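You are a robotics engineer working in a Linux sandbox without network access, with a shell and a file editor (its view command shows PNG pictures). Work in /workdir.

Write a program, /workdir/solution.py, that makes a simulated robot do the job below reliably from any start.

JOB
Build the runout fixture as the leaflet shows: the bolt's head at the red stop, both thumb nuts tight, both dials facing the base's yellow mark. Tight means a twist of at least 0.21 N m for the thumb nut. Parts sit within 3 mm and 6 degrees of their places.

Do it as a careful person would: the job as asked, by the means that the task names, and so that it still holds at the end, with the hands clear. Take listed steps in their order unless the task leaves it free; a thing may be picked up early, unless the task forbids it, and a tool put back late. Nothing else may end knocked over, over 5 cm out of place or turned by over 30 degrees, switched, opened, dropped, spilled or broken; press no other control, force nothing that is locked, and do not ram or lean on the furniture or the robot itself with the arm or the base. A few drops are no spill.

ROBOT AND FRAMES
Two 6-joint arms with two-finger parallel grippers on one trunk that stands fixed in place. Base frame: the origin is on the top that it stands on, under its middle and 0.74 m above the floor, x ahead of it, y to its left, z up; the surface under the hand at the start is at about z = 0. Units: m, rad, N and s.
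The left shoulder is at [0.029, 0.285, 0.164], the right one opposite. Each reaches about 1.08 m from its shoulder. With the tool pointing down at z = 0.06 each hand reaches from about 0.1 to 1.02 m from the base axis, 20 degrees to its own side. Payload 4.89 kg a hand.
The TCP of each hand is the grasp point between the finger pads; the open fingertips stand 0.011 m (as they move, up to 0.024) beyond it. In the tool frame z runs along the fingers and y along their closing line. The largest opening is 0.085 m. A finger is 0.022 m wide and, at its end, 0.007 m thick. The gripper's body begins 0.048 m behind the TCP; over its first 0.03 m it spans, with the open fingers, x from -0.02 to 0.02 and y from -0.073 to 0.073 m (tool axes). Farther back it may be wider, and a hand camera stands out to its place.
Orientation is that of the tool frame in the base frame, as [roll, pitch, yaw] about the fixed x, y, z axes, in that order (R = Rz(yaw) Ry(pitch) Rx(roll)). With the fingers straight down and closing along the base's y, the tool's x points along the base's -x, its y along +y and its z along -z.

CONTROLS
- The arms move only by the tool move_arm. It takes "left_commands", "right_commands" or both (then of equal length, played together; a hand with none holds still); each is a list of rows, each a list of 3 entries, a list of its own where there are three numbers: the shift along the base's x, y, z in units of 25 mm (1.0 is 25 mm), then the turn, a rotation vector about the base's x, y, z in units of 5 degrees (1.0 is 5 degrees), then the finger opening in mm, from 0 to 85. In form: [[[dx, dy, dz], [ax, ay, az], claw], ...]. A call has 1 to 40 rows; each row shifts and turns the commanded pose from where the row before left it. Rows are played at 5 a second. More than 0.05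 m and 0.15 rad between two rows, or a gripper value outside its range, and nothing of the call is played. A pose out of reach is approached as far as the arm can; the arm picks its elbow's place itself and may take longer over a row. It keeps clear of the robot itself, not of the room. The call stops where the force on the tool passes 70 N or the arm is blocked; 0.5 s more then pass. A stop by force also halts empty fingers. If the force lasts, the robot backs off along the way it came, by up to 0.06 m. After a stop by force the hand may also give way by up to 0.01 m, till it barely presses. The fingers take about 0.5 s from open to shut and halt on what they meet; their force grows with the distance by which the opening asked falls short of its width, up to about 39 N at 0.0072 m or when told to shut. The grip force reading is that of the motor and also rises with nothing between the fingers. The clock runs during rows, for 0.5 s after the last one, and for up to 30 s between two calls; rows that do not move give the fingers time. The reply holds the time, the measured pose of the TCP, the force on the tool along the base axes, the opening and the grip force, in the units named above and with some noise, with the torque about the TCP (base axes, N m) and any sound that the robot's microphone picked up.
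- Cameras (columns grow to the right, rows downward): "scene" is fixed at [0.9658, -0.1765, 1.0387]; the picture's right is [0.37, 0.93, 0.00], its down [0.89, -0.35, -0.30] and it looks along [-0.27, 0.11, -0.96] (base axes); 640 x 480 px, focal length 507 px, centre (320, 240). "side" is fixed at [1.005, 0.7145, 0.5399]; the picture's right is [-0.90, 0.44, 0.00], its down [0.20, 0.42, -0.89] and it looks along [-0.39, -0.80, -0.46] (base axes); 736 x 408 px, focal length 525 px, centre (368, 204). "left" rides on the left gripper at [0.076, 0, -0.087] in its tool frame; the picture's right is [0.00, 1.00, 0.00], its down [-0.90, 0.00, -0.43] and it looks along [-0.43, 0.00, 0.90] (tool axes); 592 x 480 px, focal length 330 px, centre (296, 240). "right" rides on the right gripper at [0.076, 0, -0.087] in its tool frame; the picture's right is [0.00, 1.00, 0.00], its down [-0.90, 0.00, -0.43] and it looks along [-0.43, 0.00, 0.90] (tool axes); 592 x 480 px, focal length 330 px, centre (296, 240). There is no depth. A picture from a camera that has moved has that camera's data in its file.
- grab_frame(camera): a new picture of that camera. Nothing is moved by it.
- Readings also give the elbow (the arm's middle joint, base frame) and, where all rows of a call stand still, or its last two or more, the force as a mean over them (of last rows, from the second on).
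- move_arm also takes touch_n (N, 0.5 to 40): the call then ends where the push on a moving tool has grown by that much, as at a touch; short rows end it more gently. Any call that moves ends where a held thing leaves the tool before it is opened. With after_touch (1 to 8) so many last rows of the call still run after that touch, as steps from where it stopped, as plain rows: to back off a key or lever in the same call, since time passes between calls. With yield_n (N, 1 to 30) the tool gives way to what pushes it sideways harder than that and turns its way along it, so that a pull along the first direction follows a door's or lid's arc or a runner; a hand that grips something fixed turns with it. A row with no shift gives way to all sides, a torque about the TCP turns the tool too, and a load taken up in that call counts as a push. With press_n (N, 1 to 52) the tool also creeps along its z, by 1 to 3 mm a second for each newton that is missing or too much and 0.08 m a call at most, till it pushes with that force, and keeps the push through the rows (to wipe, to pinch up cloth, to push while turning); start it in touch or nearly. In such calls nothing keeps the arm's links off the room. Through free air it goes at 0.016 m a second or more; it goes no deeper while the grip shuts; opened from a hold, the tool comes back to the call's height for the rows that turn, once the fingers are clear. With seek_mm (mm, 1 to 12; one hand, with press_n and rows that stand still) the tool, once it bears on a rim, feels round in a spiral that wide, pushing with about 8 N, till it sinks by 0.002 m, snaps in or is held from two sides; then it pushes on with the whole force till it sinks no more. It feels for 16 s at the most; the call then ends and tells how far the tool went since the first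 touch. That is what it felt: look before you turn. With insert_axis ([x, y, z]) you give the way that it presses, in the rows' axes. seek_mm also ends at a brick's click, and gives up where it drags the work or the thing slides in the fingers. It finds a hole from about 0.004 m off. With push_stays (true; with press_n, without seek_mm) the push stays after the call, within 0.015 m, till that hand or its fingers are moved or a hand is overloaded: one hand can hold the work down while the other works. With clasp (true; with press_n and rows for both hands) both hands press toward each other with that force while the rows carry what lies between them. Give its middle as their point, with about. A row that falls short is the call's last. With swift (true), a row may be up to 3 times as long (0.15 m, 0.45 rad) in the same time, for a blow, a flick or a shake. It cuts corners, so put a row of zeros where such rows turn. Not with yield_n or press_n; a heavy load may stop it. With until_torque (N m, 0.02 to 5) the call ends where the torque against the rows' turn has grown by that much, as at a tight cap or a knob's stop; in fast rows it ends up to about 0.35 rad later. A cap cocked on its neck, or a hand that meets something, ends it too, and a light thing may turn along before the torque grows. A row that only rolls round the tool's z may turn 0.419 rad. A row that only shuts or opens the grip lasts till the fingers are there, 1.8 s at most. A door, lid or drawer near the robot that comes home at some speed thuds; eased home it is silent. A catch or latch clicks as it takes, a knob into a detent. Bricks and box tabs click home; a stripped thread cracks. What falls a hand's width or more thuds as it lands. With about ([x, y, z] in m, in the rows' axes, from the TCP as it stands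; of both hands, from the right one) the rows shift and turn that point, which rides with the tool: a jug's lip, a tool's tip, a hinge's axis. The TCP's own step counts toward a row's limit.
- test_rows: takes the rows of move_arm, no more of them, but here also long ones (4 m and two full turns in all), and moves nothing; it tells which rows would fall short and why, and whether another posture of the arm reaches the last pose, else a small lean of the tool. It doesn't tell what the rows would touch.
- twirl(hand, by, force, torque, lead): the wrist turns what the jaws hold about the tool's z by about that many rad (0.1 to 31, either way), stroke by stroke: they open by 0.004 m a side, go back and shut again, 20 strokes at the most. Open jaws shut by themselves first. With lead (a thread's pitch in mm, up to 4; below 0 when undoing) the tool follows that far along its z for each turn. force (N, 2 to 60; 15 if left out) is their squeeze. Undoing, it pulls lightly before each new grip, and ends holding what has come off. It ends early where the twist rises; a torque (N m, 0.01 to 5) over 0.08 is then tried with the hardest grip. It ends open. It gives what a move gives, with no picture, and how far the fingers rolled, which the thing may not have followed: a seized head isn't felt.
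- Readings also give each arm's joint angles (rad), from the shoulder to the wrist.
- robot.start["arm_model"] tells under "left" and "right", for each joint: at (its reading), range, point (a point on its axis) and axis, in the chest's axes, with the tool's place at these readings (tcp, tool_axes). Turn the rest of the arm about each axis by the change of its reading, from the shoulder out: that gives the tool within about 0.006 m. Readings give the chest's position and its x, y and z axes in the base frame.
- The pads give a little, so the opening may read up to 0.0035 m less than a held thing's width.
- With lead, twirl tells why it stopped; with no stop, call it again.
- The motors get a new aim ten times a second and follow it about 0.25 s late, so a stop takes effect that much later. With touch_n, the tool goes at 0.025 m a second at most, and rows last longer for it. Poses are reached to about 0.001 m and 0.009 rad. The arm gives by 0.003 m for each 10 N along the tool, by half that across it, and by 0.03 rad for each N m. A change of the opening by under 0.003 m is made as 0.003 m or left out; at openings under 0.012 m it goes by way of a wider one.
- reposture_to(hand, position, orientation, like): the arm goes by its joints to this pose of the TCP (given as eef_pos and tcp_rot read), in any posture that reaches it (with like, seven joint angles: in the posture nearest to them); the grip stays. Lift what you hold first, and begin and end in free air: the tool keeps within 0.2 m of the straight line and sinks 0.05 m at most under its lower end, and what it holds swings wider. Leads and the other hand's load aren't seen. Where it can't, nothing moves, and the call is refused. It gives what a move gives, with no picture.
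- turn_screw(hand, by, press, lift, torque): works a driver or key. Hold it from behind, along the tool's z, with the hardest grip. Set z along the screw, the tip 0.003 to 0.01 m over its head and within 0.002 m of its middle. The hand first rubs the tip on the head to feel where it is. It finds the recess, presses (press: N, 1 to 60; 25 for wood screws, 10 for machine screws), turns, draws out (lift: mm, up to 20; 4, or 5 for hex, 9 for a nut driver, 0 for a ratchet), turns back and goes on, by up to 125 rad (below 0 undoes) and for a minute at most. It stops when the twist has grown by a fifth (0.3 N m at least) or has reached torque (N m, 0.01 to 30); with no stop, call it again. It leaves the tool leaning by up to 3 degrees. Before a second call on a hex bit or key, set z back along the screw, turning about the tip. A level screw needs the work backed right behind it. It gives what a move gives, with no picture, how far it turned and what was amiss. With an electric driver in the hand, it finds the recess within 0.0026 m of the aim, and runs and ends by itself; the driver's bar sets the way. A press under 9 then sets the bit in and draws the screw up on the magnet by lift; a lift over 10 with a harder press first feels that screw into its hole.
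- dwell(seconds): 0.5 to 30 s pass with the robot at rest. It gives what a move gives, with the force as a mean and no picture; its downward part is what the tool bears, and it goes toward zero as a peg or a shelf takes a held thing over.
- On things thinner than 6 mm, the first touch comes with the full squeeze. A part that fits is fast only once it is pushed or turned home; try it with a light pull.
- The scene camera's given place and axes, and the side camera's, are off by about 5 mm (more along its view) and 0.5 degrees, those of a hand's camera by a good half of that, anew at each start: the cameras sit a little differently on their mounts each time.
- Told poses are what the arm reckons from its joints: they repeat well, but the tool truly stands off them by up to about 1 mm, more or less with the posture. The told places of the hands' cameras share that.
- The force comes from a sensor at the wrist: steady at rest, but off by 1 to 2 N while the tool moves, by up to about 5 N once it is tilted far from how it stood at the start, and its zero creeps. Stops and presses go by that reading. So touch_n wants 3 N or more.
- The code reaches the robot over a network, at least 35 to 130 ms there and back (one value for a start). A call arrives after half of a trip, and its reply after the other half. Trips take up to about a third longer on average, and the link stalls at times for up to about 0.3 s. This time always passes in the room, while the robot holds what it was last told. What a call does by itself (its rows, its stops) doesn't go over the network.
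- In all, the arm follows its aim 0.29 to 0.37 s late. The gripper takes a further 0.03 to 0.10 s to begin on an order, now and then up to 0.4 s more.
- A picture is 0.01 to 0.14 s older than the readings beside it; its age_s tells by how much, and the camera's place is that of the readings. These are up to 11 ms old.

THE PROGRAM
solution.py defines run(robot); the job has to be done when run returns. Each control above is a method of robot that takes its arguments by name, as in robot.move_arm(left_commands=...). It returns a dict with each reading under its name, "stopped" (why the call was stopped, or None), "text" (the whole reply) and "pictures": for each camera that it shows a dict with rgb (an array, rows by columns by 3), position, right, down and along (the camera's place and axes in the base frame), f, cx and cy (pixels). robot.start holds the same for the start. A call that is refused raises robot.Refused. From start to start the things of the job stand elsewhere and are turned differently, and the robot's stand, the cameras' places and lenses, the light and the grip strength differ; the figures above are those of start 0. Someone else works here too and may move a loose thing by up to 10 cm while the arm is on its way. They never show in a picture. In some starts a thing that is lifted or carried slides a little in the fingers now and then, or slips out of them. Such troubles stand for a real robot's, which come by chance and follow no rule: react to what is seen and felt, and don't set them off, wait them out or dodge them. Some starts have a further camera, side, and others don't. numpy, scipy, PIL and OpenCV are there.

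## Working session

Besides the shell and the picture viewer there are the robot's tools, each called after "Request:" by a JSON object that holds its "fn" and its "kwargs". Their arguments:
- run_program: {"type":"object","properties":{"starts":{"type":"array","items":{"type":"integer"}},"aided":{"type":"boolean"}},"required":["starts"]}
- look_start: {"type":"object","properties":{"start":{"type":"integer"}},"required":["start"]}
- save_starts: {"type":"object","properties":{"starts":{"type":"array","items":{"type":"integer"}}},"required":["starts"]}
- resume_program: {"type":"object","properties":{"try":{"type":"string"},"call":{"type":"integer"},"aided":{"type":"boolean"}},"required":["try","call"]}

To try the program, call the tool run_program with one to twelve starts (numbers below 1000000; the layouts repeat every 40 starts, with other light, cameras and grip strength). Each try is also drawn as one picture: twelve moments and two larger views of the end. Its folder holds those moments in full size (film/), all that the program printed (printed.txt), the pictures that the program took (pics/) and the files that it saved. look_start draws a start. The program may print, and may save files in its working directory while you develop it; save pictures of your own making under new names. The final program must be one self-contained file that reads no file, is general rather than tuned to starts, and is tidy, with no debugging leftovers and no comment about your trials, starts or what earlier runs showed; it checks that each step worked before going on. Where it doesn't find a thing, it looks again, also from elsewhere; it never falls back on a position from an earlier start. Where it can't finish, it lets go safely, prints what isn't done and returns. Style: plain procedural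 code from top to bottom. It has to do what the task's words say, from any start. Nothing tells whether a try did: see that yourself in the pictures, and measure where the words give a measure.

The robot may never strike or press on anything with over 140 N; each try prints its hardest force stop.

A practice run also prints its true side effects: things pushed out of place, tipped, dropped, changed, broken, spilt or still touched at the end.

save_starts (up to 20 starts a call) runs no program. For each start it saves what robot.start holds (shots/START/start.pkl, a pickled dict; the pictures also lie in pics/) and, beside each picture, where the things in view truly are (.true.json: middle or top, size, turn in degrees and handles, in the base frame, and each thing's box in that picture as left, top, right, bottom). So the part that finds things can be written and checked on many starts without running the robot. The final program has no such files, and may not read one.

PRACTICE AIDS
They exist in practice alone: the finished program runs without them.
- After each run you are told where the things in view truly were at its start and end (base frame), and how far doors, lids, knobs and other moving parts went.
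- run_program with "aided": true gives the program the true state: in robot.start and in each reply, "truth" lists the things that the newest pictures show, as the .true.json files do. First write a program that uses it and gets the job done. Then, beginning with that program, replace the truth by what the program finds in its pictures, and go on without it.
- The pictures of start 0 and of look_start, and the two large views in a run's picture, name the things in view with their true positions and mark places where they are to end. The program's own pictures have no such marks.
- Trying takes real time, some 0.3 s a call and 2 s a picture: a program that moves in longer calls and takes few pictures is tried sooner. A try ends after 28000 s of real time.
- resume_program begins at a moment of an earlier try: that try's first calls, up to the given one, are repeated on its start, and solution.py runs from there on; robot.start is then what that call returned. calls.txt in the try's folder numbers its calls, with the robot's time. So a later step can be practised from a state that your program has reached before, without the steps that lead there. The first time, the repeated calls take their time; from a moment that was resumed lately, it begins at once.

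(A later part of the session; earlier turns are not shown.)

```bash
cd /workdir; ls; wc -l src/*
```

```text
data
dev.py
dev1.py
dev1b.py
ed.py
pics
runs
shots
solution.py
src
start0
t1.py
t10.py
t11.py
t12.py
t13.py
t14.py
t15.py
t16.py
t2.py
t3.py
t4.py
t5.py
t6.py
t7.py
t8.py
t9.py
tmp
tools.py
   27 src/a_head.py
  146 src/b_geom.py
   97 src/c_parts.py
  194 src/d_see.py
   35 src/dev_collect.py
  169 src/e_find.py
  107 src/f_room.py
  185 src/g_move.py
  133 src/h_plan.py
 1093 total
```

```bash
cd /workdir; cat src/a_head.py src/b_geom.py src/c_parts.py
```

```text
"""Builds the runout fixture: dowels, risers, vee blocks, stop, bolt, columns, bridge, washers, thumb nuts, dials.

Every part is a small solid model. The hand cameras find a part by fitting its edges in several pictures, a height map
of the bench decides how it can be gripped and carried, and every step is checked by feel and by sight.
Lengths are in metres, except in the tables of shapes, which are in millimetres.
"""
from functools import lru_cache
from types import SimpleNamespace as Record

import cv2
import numpy as np
from scipy.spatial import cKDTree
from scipy.spatial.transform import Rotation

MM = 0.001
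EYE = np.eye(4)
X, Y, Z = np.eye(3)


class Trouble(Exception):
    """A step did not work and may be tried again."""


class Stuck(Exception):
    """The job cannot be finished."""


# ---------------------------------------------------------------- frames and solids

def frame(at=(0, 0, 0), turn=(0, 0, 0)):
    """A 4x4 pose from a position and a rotation vector."""
    pose = np.eye(4)
    pose[:3, :3] = Rotation.from_rotvec(turn).as_matrix()
    pose[:3, 3] = at
    return pose


def shift(x, y, z):
    """A shift in millimetres."""
    return frame(np.array([x, y, z]) * MM)


def spin(axis, degrees):
    return frame(turn=np.radians(degrees) * np.asarray(axis, float))


def moved(pose, by=(0, 0, 0), turn=(0, 0, 0)):
    """The pose turned about its own origin and shifted, both along the outer axes."""
    result = frame(pose[:3, 3] + by, turn)
    result[:3, :3] = result[:3, :3] @ pose[:3, :3]
    return result


def gap(start, end):
    """The shift and the rotation vector that lead from one pose to another."""
    return end[:3, 3] - start[:3, 3], Rotation.from_matrix(end[:3, :3] @ start[:3, :3].T).as_rotvec()


def apply(pose, points):
    return points @ pose[:3, :3].T + pose[:3, 3]


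def inverse(pose):
    return np.linalg.inv(pose)


def norm(vectors):
    return np.linalg.norm(vectors, axis=-1)


def unit(vectors):
    return vectors / (norm(vectors)[..., None] + 1e-12)


def degrees_between(a, b):
    return np.degrees(np.arccos(np.clip(unit(a) @ unit(b), -1, 1)))


def steps(low, high, most):
    return np.linspace(low, high, int(np.ceil((high - low) / most)) + 1)


def lattice(*axes):
    return np.stack(np.meshgrid(*axes, indexing="ij"), -1).reshape(-1, len(axes))


def rectangle(length, width, x=0, y=0):
    return np.array([[1, -1], [1, 1], [-1, 1], [-1, -1]]) * [length / 2, width / 2] + [x, y]


def circle(diameter, x=0, y=0, sides=24):
    angle = np.arange(sides) * 2 * np.pi / sides
    return np.c_[np.cos(angle), np.sin(angle)] * diameter * 0.502 + [x, y]


def edge_samples(a, b, one, other, smooth, pitch):
    """Points along an edge; each row holds place, direction, the two face normals and whether it is rounded."""
    count = max(1, round(norm(b - a) / pitch))
    points = a + (np.arange(count)[:, None] + 0.5) / count * (b - a)
    return np.c_[points * MM, np.tile(np.r_[unit(b - a), one, other, smooth], (count, 1))]


def placed_edges(edges, place):
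    turned = edges[:, 3:12].reshape(-1, 3) @ place[:3, :3].T
    return np.c_[apply(place, edges[:, :3]), turned.reshape(-1, 9), edges[:, 12]]


def prism(outline, low, high, place=EYE, pitch=2.5, skin=1.5):
    """A convex solid: an anticlockwise outline drawn along z. With many sides it counts as round."""
    outline = np.asarray(outline, float)
    foot, top = (np.c_[outline, np.full(len(outline), z)] for z in (low, high))
    sides = unit(np.cross(np.roll(foot, -1, 0) - foot, Z))
    edges, points = [], []
    for i, side in enumerate(sides):
        j = (i + 1) % len(sides)
        edges += [edge_samples(foot[i], foot[j], side, -Z, 0, pitch), edge_samples(top[i], top[j], side, Z, 0, pitch),
                  edge_samples(foot[j], top[j], side, sides[j], len(sides) > 8, pitch)]
        length = norm(foot[j] - foot[i])
        wall = lattice(steps(0, length, skin), steps(0, high - low, skin))
        points.append(foot[i] + wall[:, :1] / length * (foot[j] - foot[i]) + wall[:, 1:] * Z)
    offsets = (sides * foot).sum(1)
    cap = lattice(*(steps(a, b, skin) for a, b in zip(outline.min(0), outline.max(0))), [low, high])
    points.append(cap[(cap @ sides.T <= offsets + 1e-6).all(1)])
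    normals = np.vstack([sides, Z, -Z]) @ place[:3, :3].T
    return Record(normals=normals, offsets=np.r_[offsets, high, -low] * MM + normals @ place[:3, 3],
                  edges=placed_edges(np.vstack(edges), place), skin=apply(place, np.vstack(points) * MM),
                  corners=apply(place, np.vstack([foot, top]) * MM))


def block(xs, ys, zs, **options):
    return prism(rectangle(abs(xs[1] - xs[0]), abs(ys[1] - ys[0]), np.mean(xs), np.mean(ys)), *sorted(zs), **options)


def mark(outline, z, facing=1, place=EYE, pitch=2.5):
    """The rim of a hole or a label on a flat face."""
    points = np.c_[outline, np.full(len(outline), z)]
    edges = [edge_samples(a, b, facing * Z, facing * Z, 0, pitch) for a, b in zip(points, np.roll(points, -1, 0))]
    return placed_edges(np.vstack(edges), place)


def depth_in(solid, points):
    return (solid.offsets - points @ solid.normals.T).min(-1)


def shape(solids, marks=()):
    """Solids joined into one model, without the edges that lie in the joints."""
    edges = list(marks)
    for solid in solids:
        own = solid.edges
        keep = np.ones(len(own), bool)
        for other in solids:
            if other is not solid:
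                for side in (-1, 1):
                    keep &= depth_in(other, own[:, :3] + side * 0.2 * MM * unit(own[:, 6:9] - own[:, 9:12])) < 0
        edges.append(own[keep])
    skin = np.vstack([solid.skin for solid in solids])
    return Record(solids=solids, edges=np.vstack(edges), skin=skin, radius=norm(skin).max(),
                  corners=np.vstack([solid.corners for solid in solids]))


def screened(points, eye, solids):
    """Which of the points are hidden from the eye by one of the solids."""
    hidden = np.zeros(len(points), bool)
    for solid in solids:
        near = solid.offsets - 0.25 * MM - points @ solid.normals.T
        far = solid.offsets - 0.25 * MM - solid.normals @ eye
        crossing = near / (near - far + 1e-12)
        enter = np.where(near < 0, np.where(far < 0, 2, crossing), 0).max(1)
        leave = np.where(far < 0, crossing, 1).min(1)
        hidden |= enter < leave
    return hidden


# ---------------------------------------------------------------- the kit

ALONG_X = spin(Y, 90) @ spin(Z, 90)
ALONG_Y = spin(X, -90)
MAT_TOP, BASE_TOP = 10, 30


def rod(diameter, low, high, x=0, y=0, place=EYE, **options):
    return prism(circle(diameter, x, y, 24 if diameter > 15 else 16), low, high, place, **options)


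def holes(diameter, places, z, facing=1):
    return [mark(circle(diameter, x, y, 24 if diameter > 15 else 16), z, facing) for x, y in places]


def through_holes(diameter, places, half):
    return holes(diameter, places, half) + holes(diameter, places, -half, -1)


def ring(outer, inner, height):
    return shape([rod(outer, 0, height)], holes(inner, [(0, 0)], height))


PAIR = [(0, -20), (0, 20)]
BASE = shape([block((-45, 45), (-155, 155), (MAT_TOP, BASE_TOP))],
             holes(13.4, [(20, 62), (-20, 62), (20, -62), (-20, -62), (0, -100)], BASE_TOP)
             + [mark(rectangle(21.6, 21.6, 0, y), BASE_TOP) for y in (-130, 130)])
DOWEL = shape([rod(12, -15.7, 15.7), rod(9.6, -17, 17)])
RISER = shape([block((-15, 15), (-32, 32), (-6, 6))], through_holes(13.7, PAIR, 6))
VEE = shape([prism([(0, -14), (32, -14), (32, 14), (14.5, 14), (0, -0.5)], -15, 15, ALONG_X),
             prism([(0, -14), (0, -0.5), (-14.5, 14), (-32, 14), (-32, -14)], -15, 15, ALONG_X)],
            holes(13.7, PAIR, -14, -1))
VEE.edges = VEE.edges[(abs(VEE.edges[:, 3]) < 0.9) | (abs(VEE.edges[:, 1]) > MM)]
VEE.edges[(abs(VEE.edges[:, 3]) > 0.9) & (abs(VEE.edges[:, 1]) < 20 * MM), 12] = 1
STOP = shape([rod(14, -32, 32)])
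BOLT = shape([rod(16, -75, 85, place=ALONG_Y), prism(circle(27.6, sides=6), -85, -75, ALONG_Y)])
COLUMN = shape([block((-10, 10), (-10, 10), (-55, 25)), rod(10, 25, 55)])
BRIDGE = shape([block((-15, 15), (-145, 145), (-6, 6))],
               through_holes(11, [(0, -130), (0, 130)], 6) + through_holes(8.7, [(0, -33), (0, 33)], 6))
WASHER = shape([rod(26, -2, 2)], through_holes(11, [(0, 0)], 2))
NUT = shape([rod(28, -3, 8), rod(18, -8, -3)], through_holes(11.5, [(0, 0)], 8))
DIAL = shape([rod(51.5, -9.5, 6, place=ALONG_X), rod(54, 6, 9.5, place=ALONG_X), rod(7, 25.5, 35),
              rod(12, -31.5, -25.5), rod(8, -49.5, -31.5), rod(4, -67.5, -49.5)])
POST = ring(22, 9, 40)
LEAN = spin(Y, -28)
LEAFLET = shape([block((-3, 0), (-211, 211), (0, 303), place=LEAN)], [mark(rectangle(398, 302, 0, 151), 0, 1, LEAN @ ALONG_X)])
LEAFLET.edges = LEAFLET.edges[apply(inverse(LEAN), LEAFLET.edges[:, :3])[:, 0] > -MM]

# The mat and its holders, in the bench frame: the base's middle at table height, x toward its yellow mark.
MAT = (-73, 213), (-358, 358)
RINGS = [(x, -195) for x in (-5, 55, 115, 175)]
POSTS = [(-15, 225), (-15, 315)]
SOCKETS = [(100, 197), (170, 197)]
PEGS = [(100, 265), (170, 265)]
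HOLDERS = ([(shape([block(*MAT, (0, MAT_TOP))]), EYE), (BASE, EYE)]
           + [(ring(22, 14, 10), shift(x, y, MAT_TOP)) for x, y in RINGS + [(-35, -262)]]
           + [(POST, shift(x, y, MAT_TOP)) for x, y in POSTS]
           + [(shape([block((-16, 16), (-16, 16), (0, 14))]), shift(x, y, MAT_TOP)) for x, y in SOCKETS]
           + [(shape([rod(18, 0, 8), rod(9, 8, 12)]), shift(x, y, MAT_TOP)) for x, y in PEGS]
           + [(shape([block((-22, 22), (-6, 6), (0, 14))]), shift(105, y, MAT_TOP)) for y in (-87, 87)]
           + [(shape([block((-15, 15), (-6, 6), (0, 15))]), shift(175, y, MAT_TOP)) for y in (-48, 48)])


def hold(place, width, across, up, cost=0):
    """A place for the pads: they close along the place's y and should cover the patch in its x and z."""
    return Record(place=place, width=width, cost=cost, patch=apply(place, lattice(steps(*across, 2), [0], steps(*up, 1)) * MM))


def kind(model, count, sure, rests, fold, flips, holds, homes=()):
    """sure: the least score of a true fit. rests: the model's axes that point up when it lies still. fold: how many
    turns about z look alike (24: round). flips: whether it is the same upside down. homes: its places in holders."""
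    turns = [spin(Z, 360 * k / fold) for k in range(fold)]
    return Record(model=model, count=count, sure=sure, rests=rests, round=fold == 24, turns=turns, holds=holds,
                  homes=homes, alike=turns + [spin(Y, 180) @ turn for turn in turns if flips])


CROSS = spin(Z, 90)
KINDS = {
    "bridge": kind(BRIDGE, 1, 0.4, [Z], 2, True, [hold(CROSS, 30, (-11, 11), (-5, 6))], [shift(105, 0, 24)]),
    "bolt": kind(BOLT, 1, 0.3, [Z], 1, True, [hold(CROSS, 16, (-11, 11), (-6, 6))], [shift(175, 0, 26)]),
    "column": kind(COLUMN, 2, 0.3, [Z, X], 4, False, [hold(EYE, 20, (-10, 10), (1, 25))],
                   [shift(x, y, 65) for x, y in SOCKETS]),
    "stop": kind(STOP, 1, 0.35, [Z, X], 24, False, [hold(EYE, 14, (0, 0), (12, 32))], [shift(-35, -262, 42)]),
    "washer": kind(WASHER, 2, 0.38, [Z], 24, True, [hold(EYE, 26, (0, 0), (-3.5, 2))], [shift(x, y, 20) for x, y in PEGS]),
    "dial": kind(DIAL, 2, 0.26, [X, -X], 1, False, [hold(CROSS, 19, (-11, 11), (-4, 24)), hold(EYE, 8, (-5, 5), (-50, -36), 1.5)]
                 + [hold(spin(X, turn), 54, (-9, 9), (-2, 2), abs(turn) / 100) for turn in range(-45, 46, 15)],
                 [shift(x, y, 81.5) @ spin(Z, yaw) for x, y in POSTS for yaw in range(0, 180, 15)]),
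    "riser": kind(RISER, 2, 0.4, [Z, X], 2, True, [hold(CROSS, 30, (-11, 11), (-3.5, 6)), hold(EYE, 64, (-11, 11), (-3.5, 6))]),
    "vee": kind(VEE, 2, 0.33, [Z, X, -Z, Y], 2, False, [hold(CROSS, 30, (-11, 11), (-10, 0)), hold(EYE, 64, (-11, 11), (-6, 12))]),
    "nut": kind(NUT, 2, 0.36, [Z, X, -Z], 24, False, [hold(EYE, 28, (0, 0), (-3, 8))]),
    "dowel": kind(DOWEL, 4, 0.27, [Z, X], 24, True, [hold(EYE, 12, (0, 0), (1, 16))], [shift(x, y, 27) for x, y in RINGS]),
}
LOOK_ALIKE = {"vee": [spin(Y, turn) for turn in (-20, 20, 90, 180, 270)],
              "nut": [spin(Y, 180), spin(Y, 180) @ shift(0, 0, -5)],
              "dial": [spin(X, turn) for turn in range(6, 360, 6)] + [spin(a, turn) for a in (Y, Z) for turn in (-12, 12)]}
```

```bash
cd /workdir; cat src/d_see.py src/e_find.py
```

```text
# ---------------------------------------------------------------- fitting models to pictures

def make_view(picture, pose, blinds=()):
    """A picture with its camera pose, its colour slopes and the solids of the hand that block the sight."""
    image = cv2.GaussianBlur(picture["rgb"].astype(np.float32), (0, 0), 0.6)
    level = cv2.GaussianBlur(image.mean(2), (0, 0), 4)[..., None] + 25
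    view = Record(rgb=picture["rgb"], pose=pose, f=picture["f"], centre=np.array([picture["cx"], picture["cy"]]) - 0.5,
                  slopes=[cv2.Sobel(image, -1, *order, scale=1 / 8) / level for order in ((1, 0), (0, 1))],
                  open=np.zeros(image.shape[:2], np.uint8))
    view.open[4:-4, 4:-4] = 1
    for outline in blinds:
        cv2.fillConvexPoly(view.open, cv2.convexHull(np.int32(view.f * outline + view.centre)), 0)
    return view


def project(view, points):
    local = (points - view.pose[:3, 3]) @ view.pose[:3, :3]
    return view.f * local[..., :2] / np.maximum(local[..., 2:], 0.01) + view.centre


def pixel_values(image, pixels):
    column, row = np.moveaxis(np.rint(pixels).astype(int), -1, 0)
    return image[np.clip(row, 0, image.shape[0] - 1), np.clip(column, 0, image.shape[1] - 1)]


def visible_edges(view, model, pose, others=()):
    """The model's edge points that the camera can see, in the outer frame."""
    eye = apply(inverse(pose), view.pose[:3, 3])
    edges = model.edges
    ray = unit(eye - edges[:, :3])
    one, other = (ray * edges[:, 6:9]).sum(1), (ray * edges[:, 9:12]).sum(1)
    edges = edges[np.where(edges[:, 12] > 0, one * other < 0, np.maximum(one, other) > 0.05)]
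    edges = placed_edges(edges[~screened(edges[:, :3], eye, model.solids)], pose)
    edges = edges[pixel_values(view.open, project(view, edges[:, :3])) > 0]
    for thing in others:
        back = inverse(thing.pose)
        edges = edges[~screened(apply(back, edges[:, :3]), apply(back, view.pose[:3, 3]), thing.model.solids)]
    return edges


def match_edges(view, edges, reach):
    """For each edge point: how its pixel moves across the edge per metre, how far off the nearest picture edge is,
    and how clear that is (0 to 1)."""
    points = edges[:, :3]
    pixels = project(view, points)
    along = unit(project(view, points + 0.1 * MM * edges[:, 3:6]) - pixels)
    across = along[:, ::-1] * [1, -1]
    offsets = np.arange(-np.ceil(4 * reach) - 1, np.ceil(4 * reach) + 2) / 2
    probes = (pixels[:, None] + offsets[:, None] * across[:, None]).astype(np.float32)
    right, down = (cv2.remap(slope, probes, None, cv2.INTER_CUBIC) for slope in view.slopes)
    strength = (norm(right * across[:, None, :1] + down * across[:, None, 1:])
                - 0.8 * norm(right * along[:, None, :1] + down * along[:, None, 1:]))
    middle = np.maximum(strength[:, 1:-1], 0)
    peaks = (middle >= strength[:, :-2]) & (middle > strength[:, 2:])
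    worth = peaks * middle / (middle + 0.08) * np.exp(-0.5 * (offsets[1:-1] / reach) ** 2)
    best = worth.argmax(1)
    a, b, c = (strength[np.arange(len(best)), best + k] for k in range(3))
    miss = offsets[best + 1] + 0.5 * np.clip(0.5 * (a - c) / (a - 2 * b + c - 1e-9), -1, 1)
    depth = (points - view.pose[:3, 3]) @ view.pose[:3, 2]
    pull = np.c_[view.f * across, -(across * (pixels - view.centre)).sum(1)] / depth[:, None]
    return pull @ view.pose[:3, :3].T, miss, worth.max(1)


def robust_step(rows, misses, worth, reach, stiffness):
    """The least-squares step that explains the misses, with far-off matches counting little."""
    step = np.zeros(rows.shape[1])
    for _ in range(4):
        weighted = rows.T * worth / (1 + (2 * (misses - rows @ step) / reach) ** 2)
        step = np.linalg.solve(weighted @ rows + np.diag(stiffness), weighted @ misses)
    return step


def fit(model, pose, views, others=(), reaches=(4, 3, 2, 1.5, 1, 1), freedom=np.eye(6)):
    """Moves the model onto the pictures' edges, along the given mixtures of shift and turn.
    Returns the pose and a score from 0 to 1."""
    score = 0
    for reach in reaches:
        matches = []
        for view in views:
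            edges = visible_edges(view, model, pose, others)
            if len(edges):
                pull, miss, worth = match_edges(view, edges, reach)
                matches.append(np.c_[pull, np.cross(edges[:, :3] - pose[:3, 3], pull), miss, worth])
        if not matches:
            return pose, 0
        matches = np.vstack(matches)
        stiffness = freedom ** 2 @ np.repeat([1, model.radius ** 2], 3) / (1.5 * MM) ** 2
        step = robust_step(matches[:, :6] @ freedom.T, matches[:, 6], matches[:, 7], reach, stiffness) @ freedom
        pose = moved(pose, step[:3], step[3:])
        score = matches[:, 7].sum() / (len(matches) + 10)
    return pose, score


def calibrate(views, tools, mount, base):
    """Fits the camera's place on the hand and the base's place, given the tool poses of views of the base."""
    for reach in (10, 8, 6, 4, 3, 2, 1.5, 1, 1):
        matches = []
        for view, tool in zip(views, tools):
            view.pose = tool @ mount
            edges = visible_edges(view, BASE, base)
            edges = edges[edges[:, 2] > base[2, 3] + (BASE_TOP - 0.5) * MM]
            pull, miss, worth = match_edges(view, edges, reach)
            camera = [-part @ tool[:3, :3] for part in (pull, np.cross(edges[:, :3] - view.pose[:3, 3], pull))]
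            matches.append(np.c_[np.hstack(camera), pull, np.cross(edges[:, :3] - base[:3, 3], pull)[:, 2], miss, worth])
        matches = np.vstack(matches)
        step = robust_step(matches[:, :10], matches[:, 10], matches[:, 11], reach, np.full(10, 1e3))
        mount, base = moved(mount, step[:3], step[3:6]), moved(base, step[6:9], step[9] * Z)
    return mount, base, matches[:, 11].mean()


# ---------------------------------------------------------------- searching for models

CELL = 2.5 * MM
BINS = 8


def edge_pixels(view, known):
    """Rays through the picture's edge points that the known things do not explain, rays through points a little
    farther along those edges, and their clearness."""
    explained = 1 - view.open
    for other in known:
        column, row = np.rint(project(view, visible_edges(view, other.model, other.pose)[:, :3])).astype(int).T
        explained[row, column] = 1
        if other.model is LEAFLET:
            cv2.fillConvexPoly(explained, cv2.convexHull(np.int32(project(view, apply(other.pose, LEAFLET.corners)))), 1)
    explained = cv2.dilate(explained, np.ones((5, 5), np.uint8))
    right, down = view.slopes
    xx, xy, yy = (cv2.GaussianBlur((a * b).sum(2), (0, 0), 0.7) for a, b in ((right, right), (right, down), (down, down)))
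    strength = np.hypot(xx - yy, 2 * xy) ** 0.5
    row, column = np.nonzero((strength > 0.025) & (explained == 0))
    angle = np.arctan2(2 * xy[row, column], (xx - yy)[row, column]) / 2
    pixels, across, strength_here = np.c_[column, row], np.c_[np.cos(angle), np.sin(angle)], strength[row, column]
    ridge = strength_here >= np.maximum(pixel_values(strength, pixels + across), pixel_values(strength, pixels - across))
    rays = [np.c_[(p[ridge] - view.centre) / view.f, np.ones(ridge.sum())] @ view.pose[:3, :3].T
            for p in (pixels, pixels + across[:, ::-1] * [1, -1])]
    return rays[0], rays[1], (strength_here / (strength_here + 0.08))[ridge]


def direction_bin(vectors):
    return np.arctan2(vectors[:, 1], vectors[:, 0]) / np.pi * BINS


def edge_volume(views, low, high, top, known=()):
    """For each height, direction and place: how well the pictures agree on a level edge there (0 to 255)."""
    size = np.ceil((high - low) / CELL).astype(int)
    cells = lattice(*map(np.arange, size)) * CELL + low
    rays = [edge_pixels(view, known) for view in views]
    volume = np.zeros((int(top / CELL) + 1, BINS, *size), np.uint8)
    for layer in range(len(volume)):
        total, seen = np.zeros((*size, BINS), np.float32), np.full(len(cells), 0.5, np.float32)
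        for view, (first, second, worth) in zip(views, rays):
            eye = view.pose[:3, 3]
            here, ahead = (eye[:2] + (layer * CELL - eye[2]) * ray[:, :2] / ray[:, 2:] for ray in (first, second))
            index = np.rint((here - low) / CELL).astype(int)
            inside = ((index >= 0) & (index < size)).all(1) & (first[:, 2] < 0)
            direction = np.floor(direction_bin(ahead - here)[inside]).astype(int)
            votes = np.zeros_like(total)
            for turn in (0, 1):
                np.maximum.at(votes, (*index[inside].T, (direction + turn) % BINS), worth[inside])
            total += votes + cv2.dilate(votes, np.ones((3, 3), np.uint8))
            seen += pixel_values(view.open, project(view, np.c_[cells, np.full(len(cells), layer * CELL)]))
        volume[layer] = np.moveaxis(total * 127 / seen.reshape(*size, 1), 2, 0)
    return volume


def template(model, pose):
    """The volume's cells, from the model's middle, where its edges show from above."""
    edges = placed_edges(model.edges, pose)
    one, other = edges[:, 8], edges[:, 11]
    edges = edges[np.where(edges[:, 12] > 0, one * other < 0, np.maximum(one, other) > 0.3) & (abs(edges[:, 5]) < 0.75)]
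    back = inverse(pose)
    edges = edges[~screened(apply(back, edges[:, :3]), apply(back, Z), model.solids)]
    edges = edges[::len(edges) // 60 + 1]
    return np.rint([edges[:, 2] / CELL, direction_bin(edges[:, 3:5]), *edges[:, :2].T / CELL]).astype(int)


def search(model, attitudes, volume, low, count):
    """The best places for the model in any of the attitudes (poses that fix its turn and height)."""
    rim = int(model.radius / CELL) + 2
    size = volume.shape[2:]
    windows = np.lib.stride_tricks.sliding_window_view(np.pad(volume, [(0, 0), (0, 0), (rim, rim), (rim, rim)]), size, (2, 3))
    best, choice = np.zeros(size, np.float32), np.zeros(size, int)
    for number, attitude in enumerate(attitudes):
        layer, direction, x, y = template(model, attitude)
        keep = layer < len(volume)
        score = windows[layer[keep], direction[keep] % BINS, x[keep] + rim, y[keep] + rim].sum(0, np.uint16)
        score = score * np.float32(1 / (keep.sum() + 4))
        choice[score > best] = number
        np.maximum(best, score, out=best)
    peaks = np.argwhere(best == cv2.dilate(best, np.ones((5, 5), np.uint8)))
    peaks = peaks[np.argsort(-best[tuple(peaks.T)])[:count]]
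    return [moved(attitudes[choice[tuple(peak)]], np.r_[low + peak * CELL, 0]) for peak in peaks]


# ---------------------------------------------------------------- telling what lies where

FLAT = np.eye(6)[[0, 1, 5]]
TABLE_LOW, TABLE_HIGH = np.array([-0.26, -0.52]), np.array([0.30, 0.52])


def thing(name, model, pose, state):
    """state: fixed (not a part), loose, held, or set (in its final place)."""
    return Record(name=name, model=model, pose=pose, state=state)


def near(things, point, reach, but=None):
    return [t for t in things if t is not but and t.state != "held" and norm(t.pose[:3, 3] - point) < reach + t.model.radius]


def views_of(views, point, most=7):
    showing = [view for view in views if pixel_values(view.open, project(view, point))]
    return sorted(showing, key=lambda view: norm(view.pose[:3, 3] - point))[:most]


def turn_between(start, end):
    axis = np.cross(start, end)
    return np.radians(degrees_between(start, end)) * (unit(axis) if norm(axis) > 1e-6 else Y)


def resting(model, pose, floor):
    """The pose moved up or down till the model's lowest point is at the floor's height."""
    return moved(pose, (floor * MM - apply(pose, model.corners)[:, 2].min()) * Z)


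def attitudes(sort, rest, tilts):
    """The ways in which a part can lie on the table or the mat with that axis up, level or leaning."""
    poses = []
    for tilt in tilts if sort.model.radius < 0.08 else (0,):
        ways = 1 if not tilt else 2 if sort.round else round(0.4 * tilt)
        for way in range(ways):
            lean = spin(Y, tilt) @ spin(Z, 360 * way / ways) @ frame(turn=turn_between(rest, Z))
            step = 360 if sort.round and lean[2, 2] ** 2 > 0.99 else min(15, 0.4 / sort.model.radius)
            poses += [resting(sort.model, spin(Z, yaw) @ lean, floor) for yaw in np.arange(0, 360, step) for floor in (0, MAT_TOP)]
    return poses


def levelled(sort, pose):
    """The nearest pose in which the part sits in a holder or lies flat, or None."""
    for home in sort.homes:
        if norm(home[:3, 3] - pose[:3, 3]) < 4 * MM and abs(pose[2, 2]) > 0.95:
            pose = moved(pose, turn=turn_between(pose[:3, 2], np.sign(pose[2, 2]) * Z))
            return moved(pose, (home[2, 3] - pose[2, 3]) * Z)
    ups = [pose[:3, :3] @ turn[:3, :3] @ rest for rest in sort.rests for turn in sort.alike]
    if sort.round and len(sort.rests) > 1:
        ups.append(unit(Z - pose[2, 2] * pose[:3, 2]))
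    up = max(ups, key=lambda axis: axis[2])
    pose = moved(pose, turn=turn_between(up, Z))
    flat = min((resting(sort.model, pose, floor) for floor in (0, MAT_TOP, BASE_TOP)), key=lambda p: abs(p[2, 3] - pose[2, 3]))
    return flat if degrees_between(up, Z) < 20 and abs(flat[2, 3] - pose[2, 3]) < 3 * MM else None


def dial_side(pose, views):
    """Above zero where the views say that the dial's printed face is where the pose has it, below zero where not."""
    votes = 0
    disc = np.vstack([circle(diameter, sides=60) for diameter in range(4, 44, 2)]) * MM
    for view in views:
        facing = unit(view.pose[:3, 3] - pose[:3, 3]) @ pose[:3, 0]
        pixels = project(view, apply(pose, np.c_[np.full(len(disc), np.sign(facing) * 9.5 * MM), disc]))
        if abs(facing) > 0.4 and pixel_values(view.open, pixels).mean() > 0.9:
            colours = pixel_values(cv2.GaussianBlur(view.rgb, (0, 0), 0.8), pixels).astype(float)
            red = (colours[:, 0] - colours[:, 1]) / (colours.mean(1) + 25)
            needle = np.clip((np.percentile(red, 99.5) - np.median(red)) / 0.035 - 1, -1, 2)
            votes += facing * (needle + np.clip((np.median(colours) - 170) / 100, -0.7, 0.7))
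    return votes


def fit_part(name, pose, views, things, reaches=(4, 3, 2, 1.5, 1, 1)):
    """Fits a part near a guess; a level pose is taken where it explains the pictures about as well as a leaning one."""
    sort = KINDS[name]
    views = views_of(views, pose[:3, 3])
    others = [t for t in near(things, pose[:3, 3], sort.model.radius + 0.04) if t.model is not HOLDERS[0][0]]
    pose, score = fit(sort.model, pose, views, others, reaches)
    for _ in range(2 if score > sort.sure - 0.08 and name in LOOK_ALIKE else 0):
        rivals = sorted((pose @ other for other in LOOK_ALIKE[name]), key=lambda p: -fit(sort.model, p, views, (), (2,))[1])
        pose, score = max([(pose, score)] + [fit(sort.model, rival, views, others, reaches) for rival in rivals[:5]],
                          key=lambda found: found[1])
    if name == "dial" and dial_side(pose, views) < 0:
        pose, score = fit(sort.model, pose @ spin(Z, 180), views, others)
    flat = levelled(sort, pose)
    if flat is not None:
        flat, flat_score = fit(sort.model, flat, views, others, reaches, FLAT)
        if flat_score > score - 0.05:
            pose, score = flat, max(score, flat_score)
    if sort.round and abs(pose[2, 2]) < 0.9999:
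        level = unit(np.cross(Z, pose[:3, 2]))
        pose[:3, :2] = np.c_[np.cross(level, pose[:3, 2]), level]
    return pose, score


def overlaps(name, pose, things):
    """Whether a part at this pose would reach into the table or into a known thing, its own holder aside."""
    sort = KINDS[name]
    points = apply(pose, sort.model.skin[::7])
    at_home = any(norm(home[:3, 3] - pose[:3, 3]) < 3 * MM for home in sort.homes)
    inside = points[:, 2] < -3 * MM
    for other in near(things, pose[:3, 3], sort.model.radius):
        if other.state != "fixed" or not at_home:
            local = apply(inverse(other.pose), points)
            for solid in other.model.solids:
                inside |= depth_in(solid, local) > (-MM if other.model is LEAFLET else 1.5 * MM)
            if other.state != "fixed" and norm(other.pose[:3, 3] - pose[:3, 3]) < 8 * MM:
                return True
    return inside.mean() > 0.04


def missing(job, name):
    return KINDS[name].count - sum(t.name == name for t in job.things)


def accept(job, guesses, views, surer):
    """Adds the guesses that fit best as loose parts, while parts of their kind are missing."""
    fits = [(name, *fit_part(name, pose, views, job.things)) for name, pose in guesses if not overlaps(name, pose, job.things)]
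    for name, pose, score in sorted(fits, key=lambda found: KINDS[found[0]].sure - found[2]):
        if score > KINDS[name].sure + surer and missing(job, name) and not overlaps(name, pose, job.things):
            job.things.append(thing(name, KINDS[name].model, pose, "loose"))


def identify(job, views, low=TABLE_LOW, high=TABLE_HIGH):
    """Looks in the views for the parts whose place is not known: in their holders first, then anywhere."""
    accept(job, [(name, home) for name, sort in KINDS.items() if missing(job, name) for home in sort.homes], views, 0.06)
    for tilts, surer in ((0,), 0.08), ((0, 15, 30, 45), 0):
        wanted = [name for name in KINDS if missing(job, name)]
        if wanted:
            volume = edge_volume(views, low, high, 0.07, [t for t in job.things if t.state != "held"])
            accept(job, [(name, pose) for name in wanted for rest in KINDS[name].rests for pose in
                         search(KINDS[name].model, attitudes(KINDS[name], rest, tilts), volume, low, 16)], views, surer)


def find_base(view):
    low, high = np.array([0.25, -0.4]), np.array([0.75, 0.4])
    volume = edge_volume([view], low, high, 0.035)
    guesses = search(BASE, [spin(Z, yaw) for yaw in range(-30, 31, 2)], volume, low, 5)
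    return max((fit(BASE, guess, [view], freedom=FLAT) for guess in guesses), key=lambda found: found[1])


def find_leaflet(views):
    low, high = np.array([-0.2, -0.15]), np.array([-0.06, 0.15])
    guesses = search(LEAFLET, [spin(Z, yaw) for yaw in range(-15, 16)], edge_volume(views, low, high, 0.1), low, 6)
    pose, _ = max((fit(LEAFLET, guess, views, freedom=FLAT) for guess in guesses), key=lambda found: found[1])
    return max((fit(LEAFLET, pose @ shift(0, y, 0), views, freedom=np.eye(6)[[0, 1, 4, 5]]) for y in range(-30, 31, 6)),
               key=lambda found: found[1])[0]


def find_clutter(views):
    """Points that fill the big, brightly coloured things beside the mat, such as cloths."""
    xs, ys, zs = steps(-0.45, 0.3, 0.01), steps(-0.8, 0.8, 0.01), steps(0.01, 0.14, 0.01)
    points = lattice(xs, ys, zs)
    border = lattice(steps(-0.05, 0.2, 0.01), [-0.38, 0.38], [0])
    colours = [cv2.cvtColor(cv2.medianBlur(view.rgb, 7), cv2.COLOR_RGB2HSV).astype(int) for view in views]
    wood = np.median(np.concatenate([pixel_values(hsv, project(view, border))[pixel_values(view.open, project(view, border)) > 0, 0]
                                     for view, hsv in zip(views, colours)]))
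    votes, seen = np.zeros((2, len(points)))
    for view, hsv in zip(views, colours):
        vivid = (abs((hsv[..., 0] - wood + 90) % 180 - 90) > 5) & (hsv[..., 1] > 85)
        pixels = project(view, points)
        seen += pixel_values(view.open, pixels)
        votes += pixel_values(view.open * vivid, pixels)
    full = (votes >= np.maximum(2, 0.7 * seen)) & (abs(points[:, 1]) > MAT[1][1] * MM - 0.05)
    full = np.logical_and.accumulate(full.reshape(len(xs), len(ys), len(zs)), 2)
    full &= cv2.morphologyEx(np.uint8(full[..., 0]), cv2.MORPH_OPEN, np.ones((5, 5), np.uint8))[..., None] > 0
    return points[full.ravel()]
```

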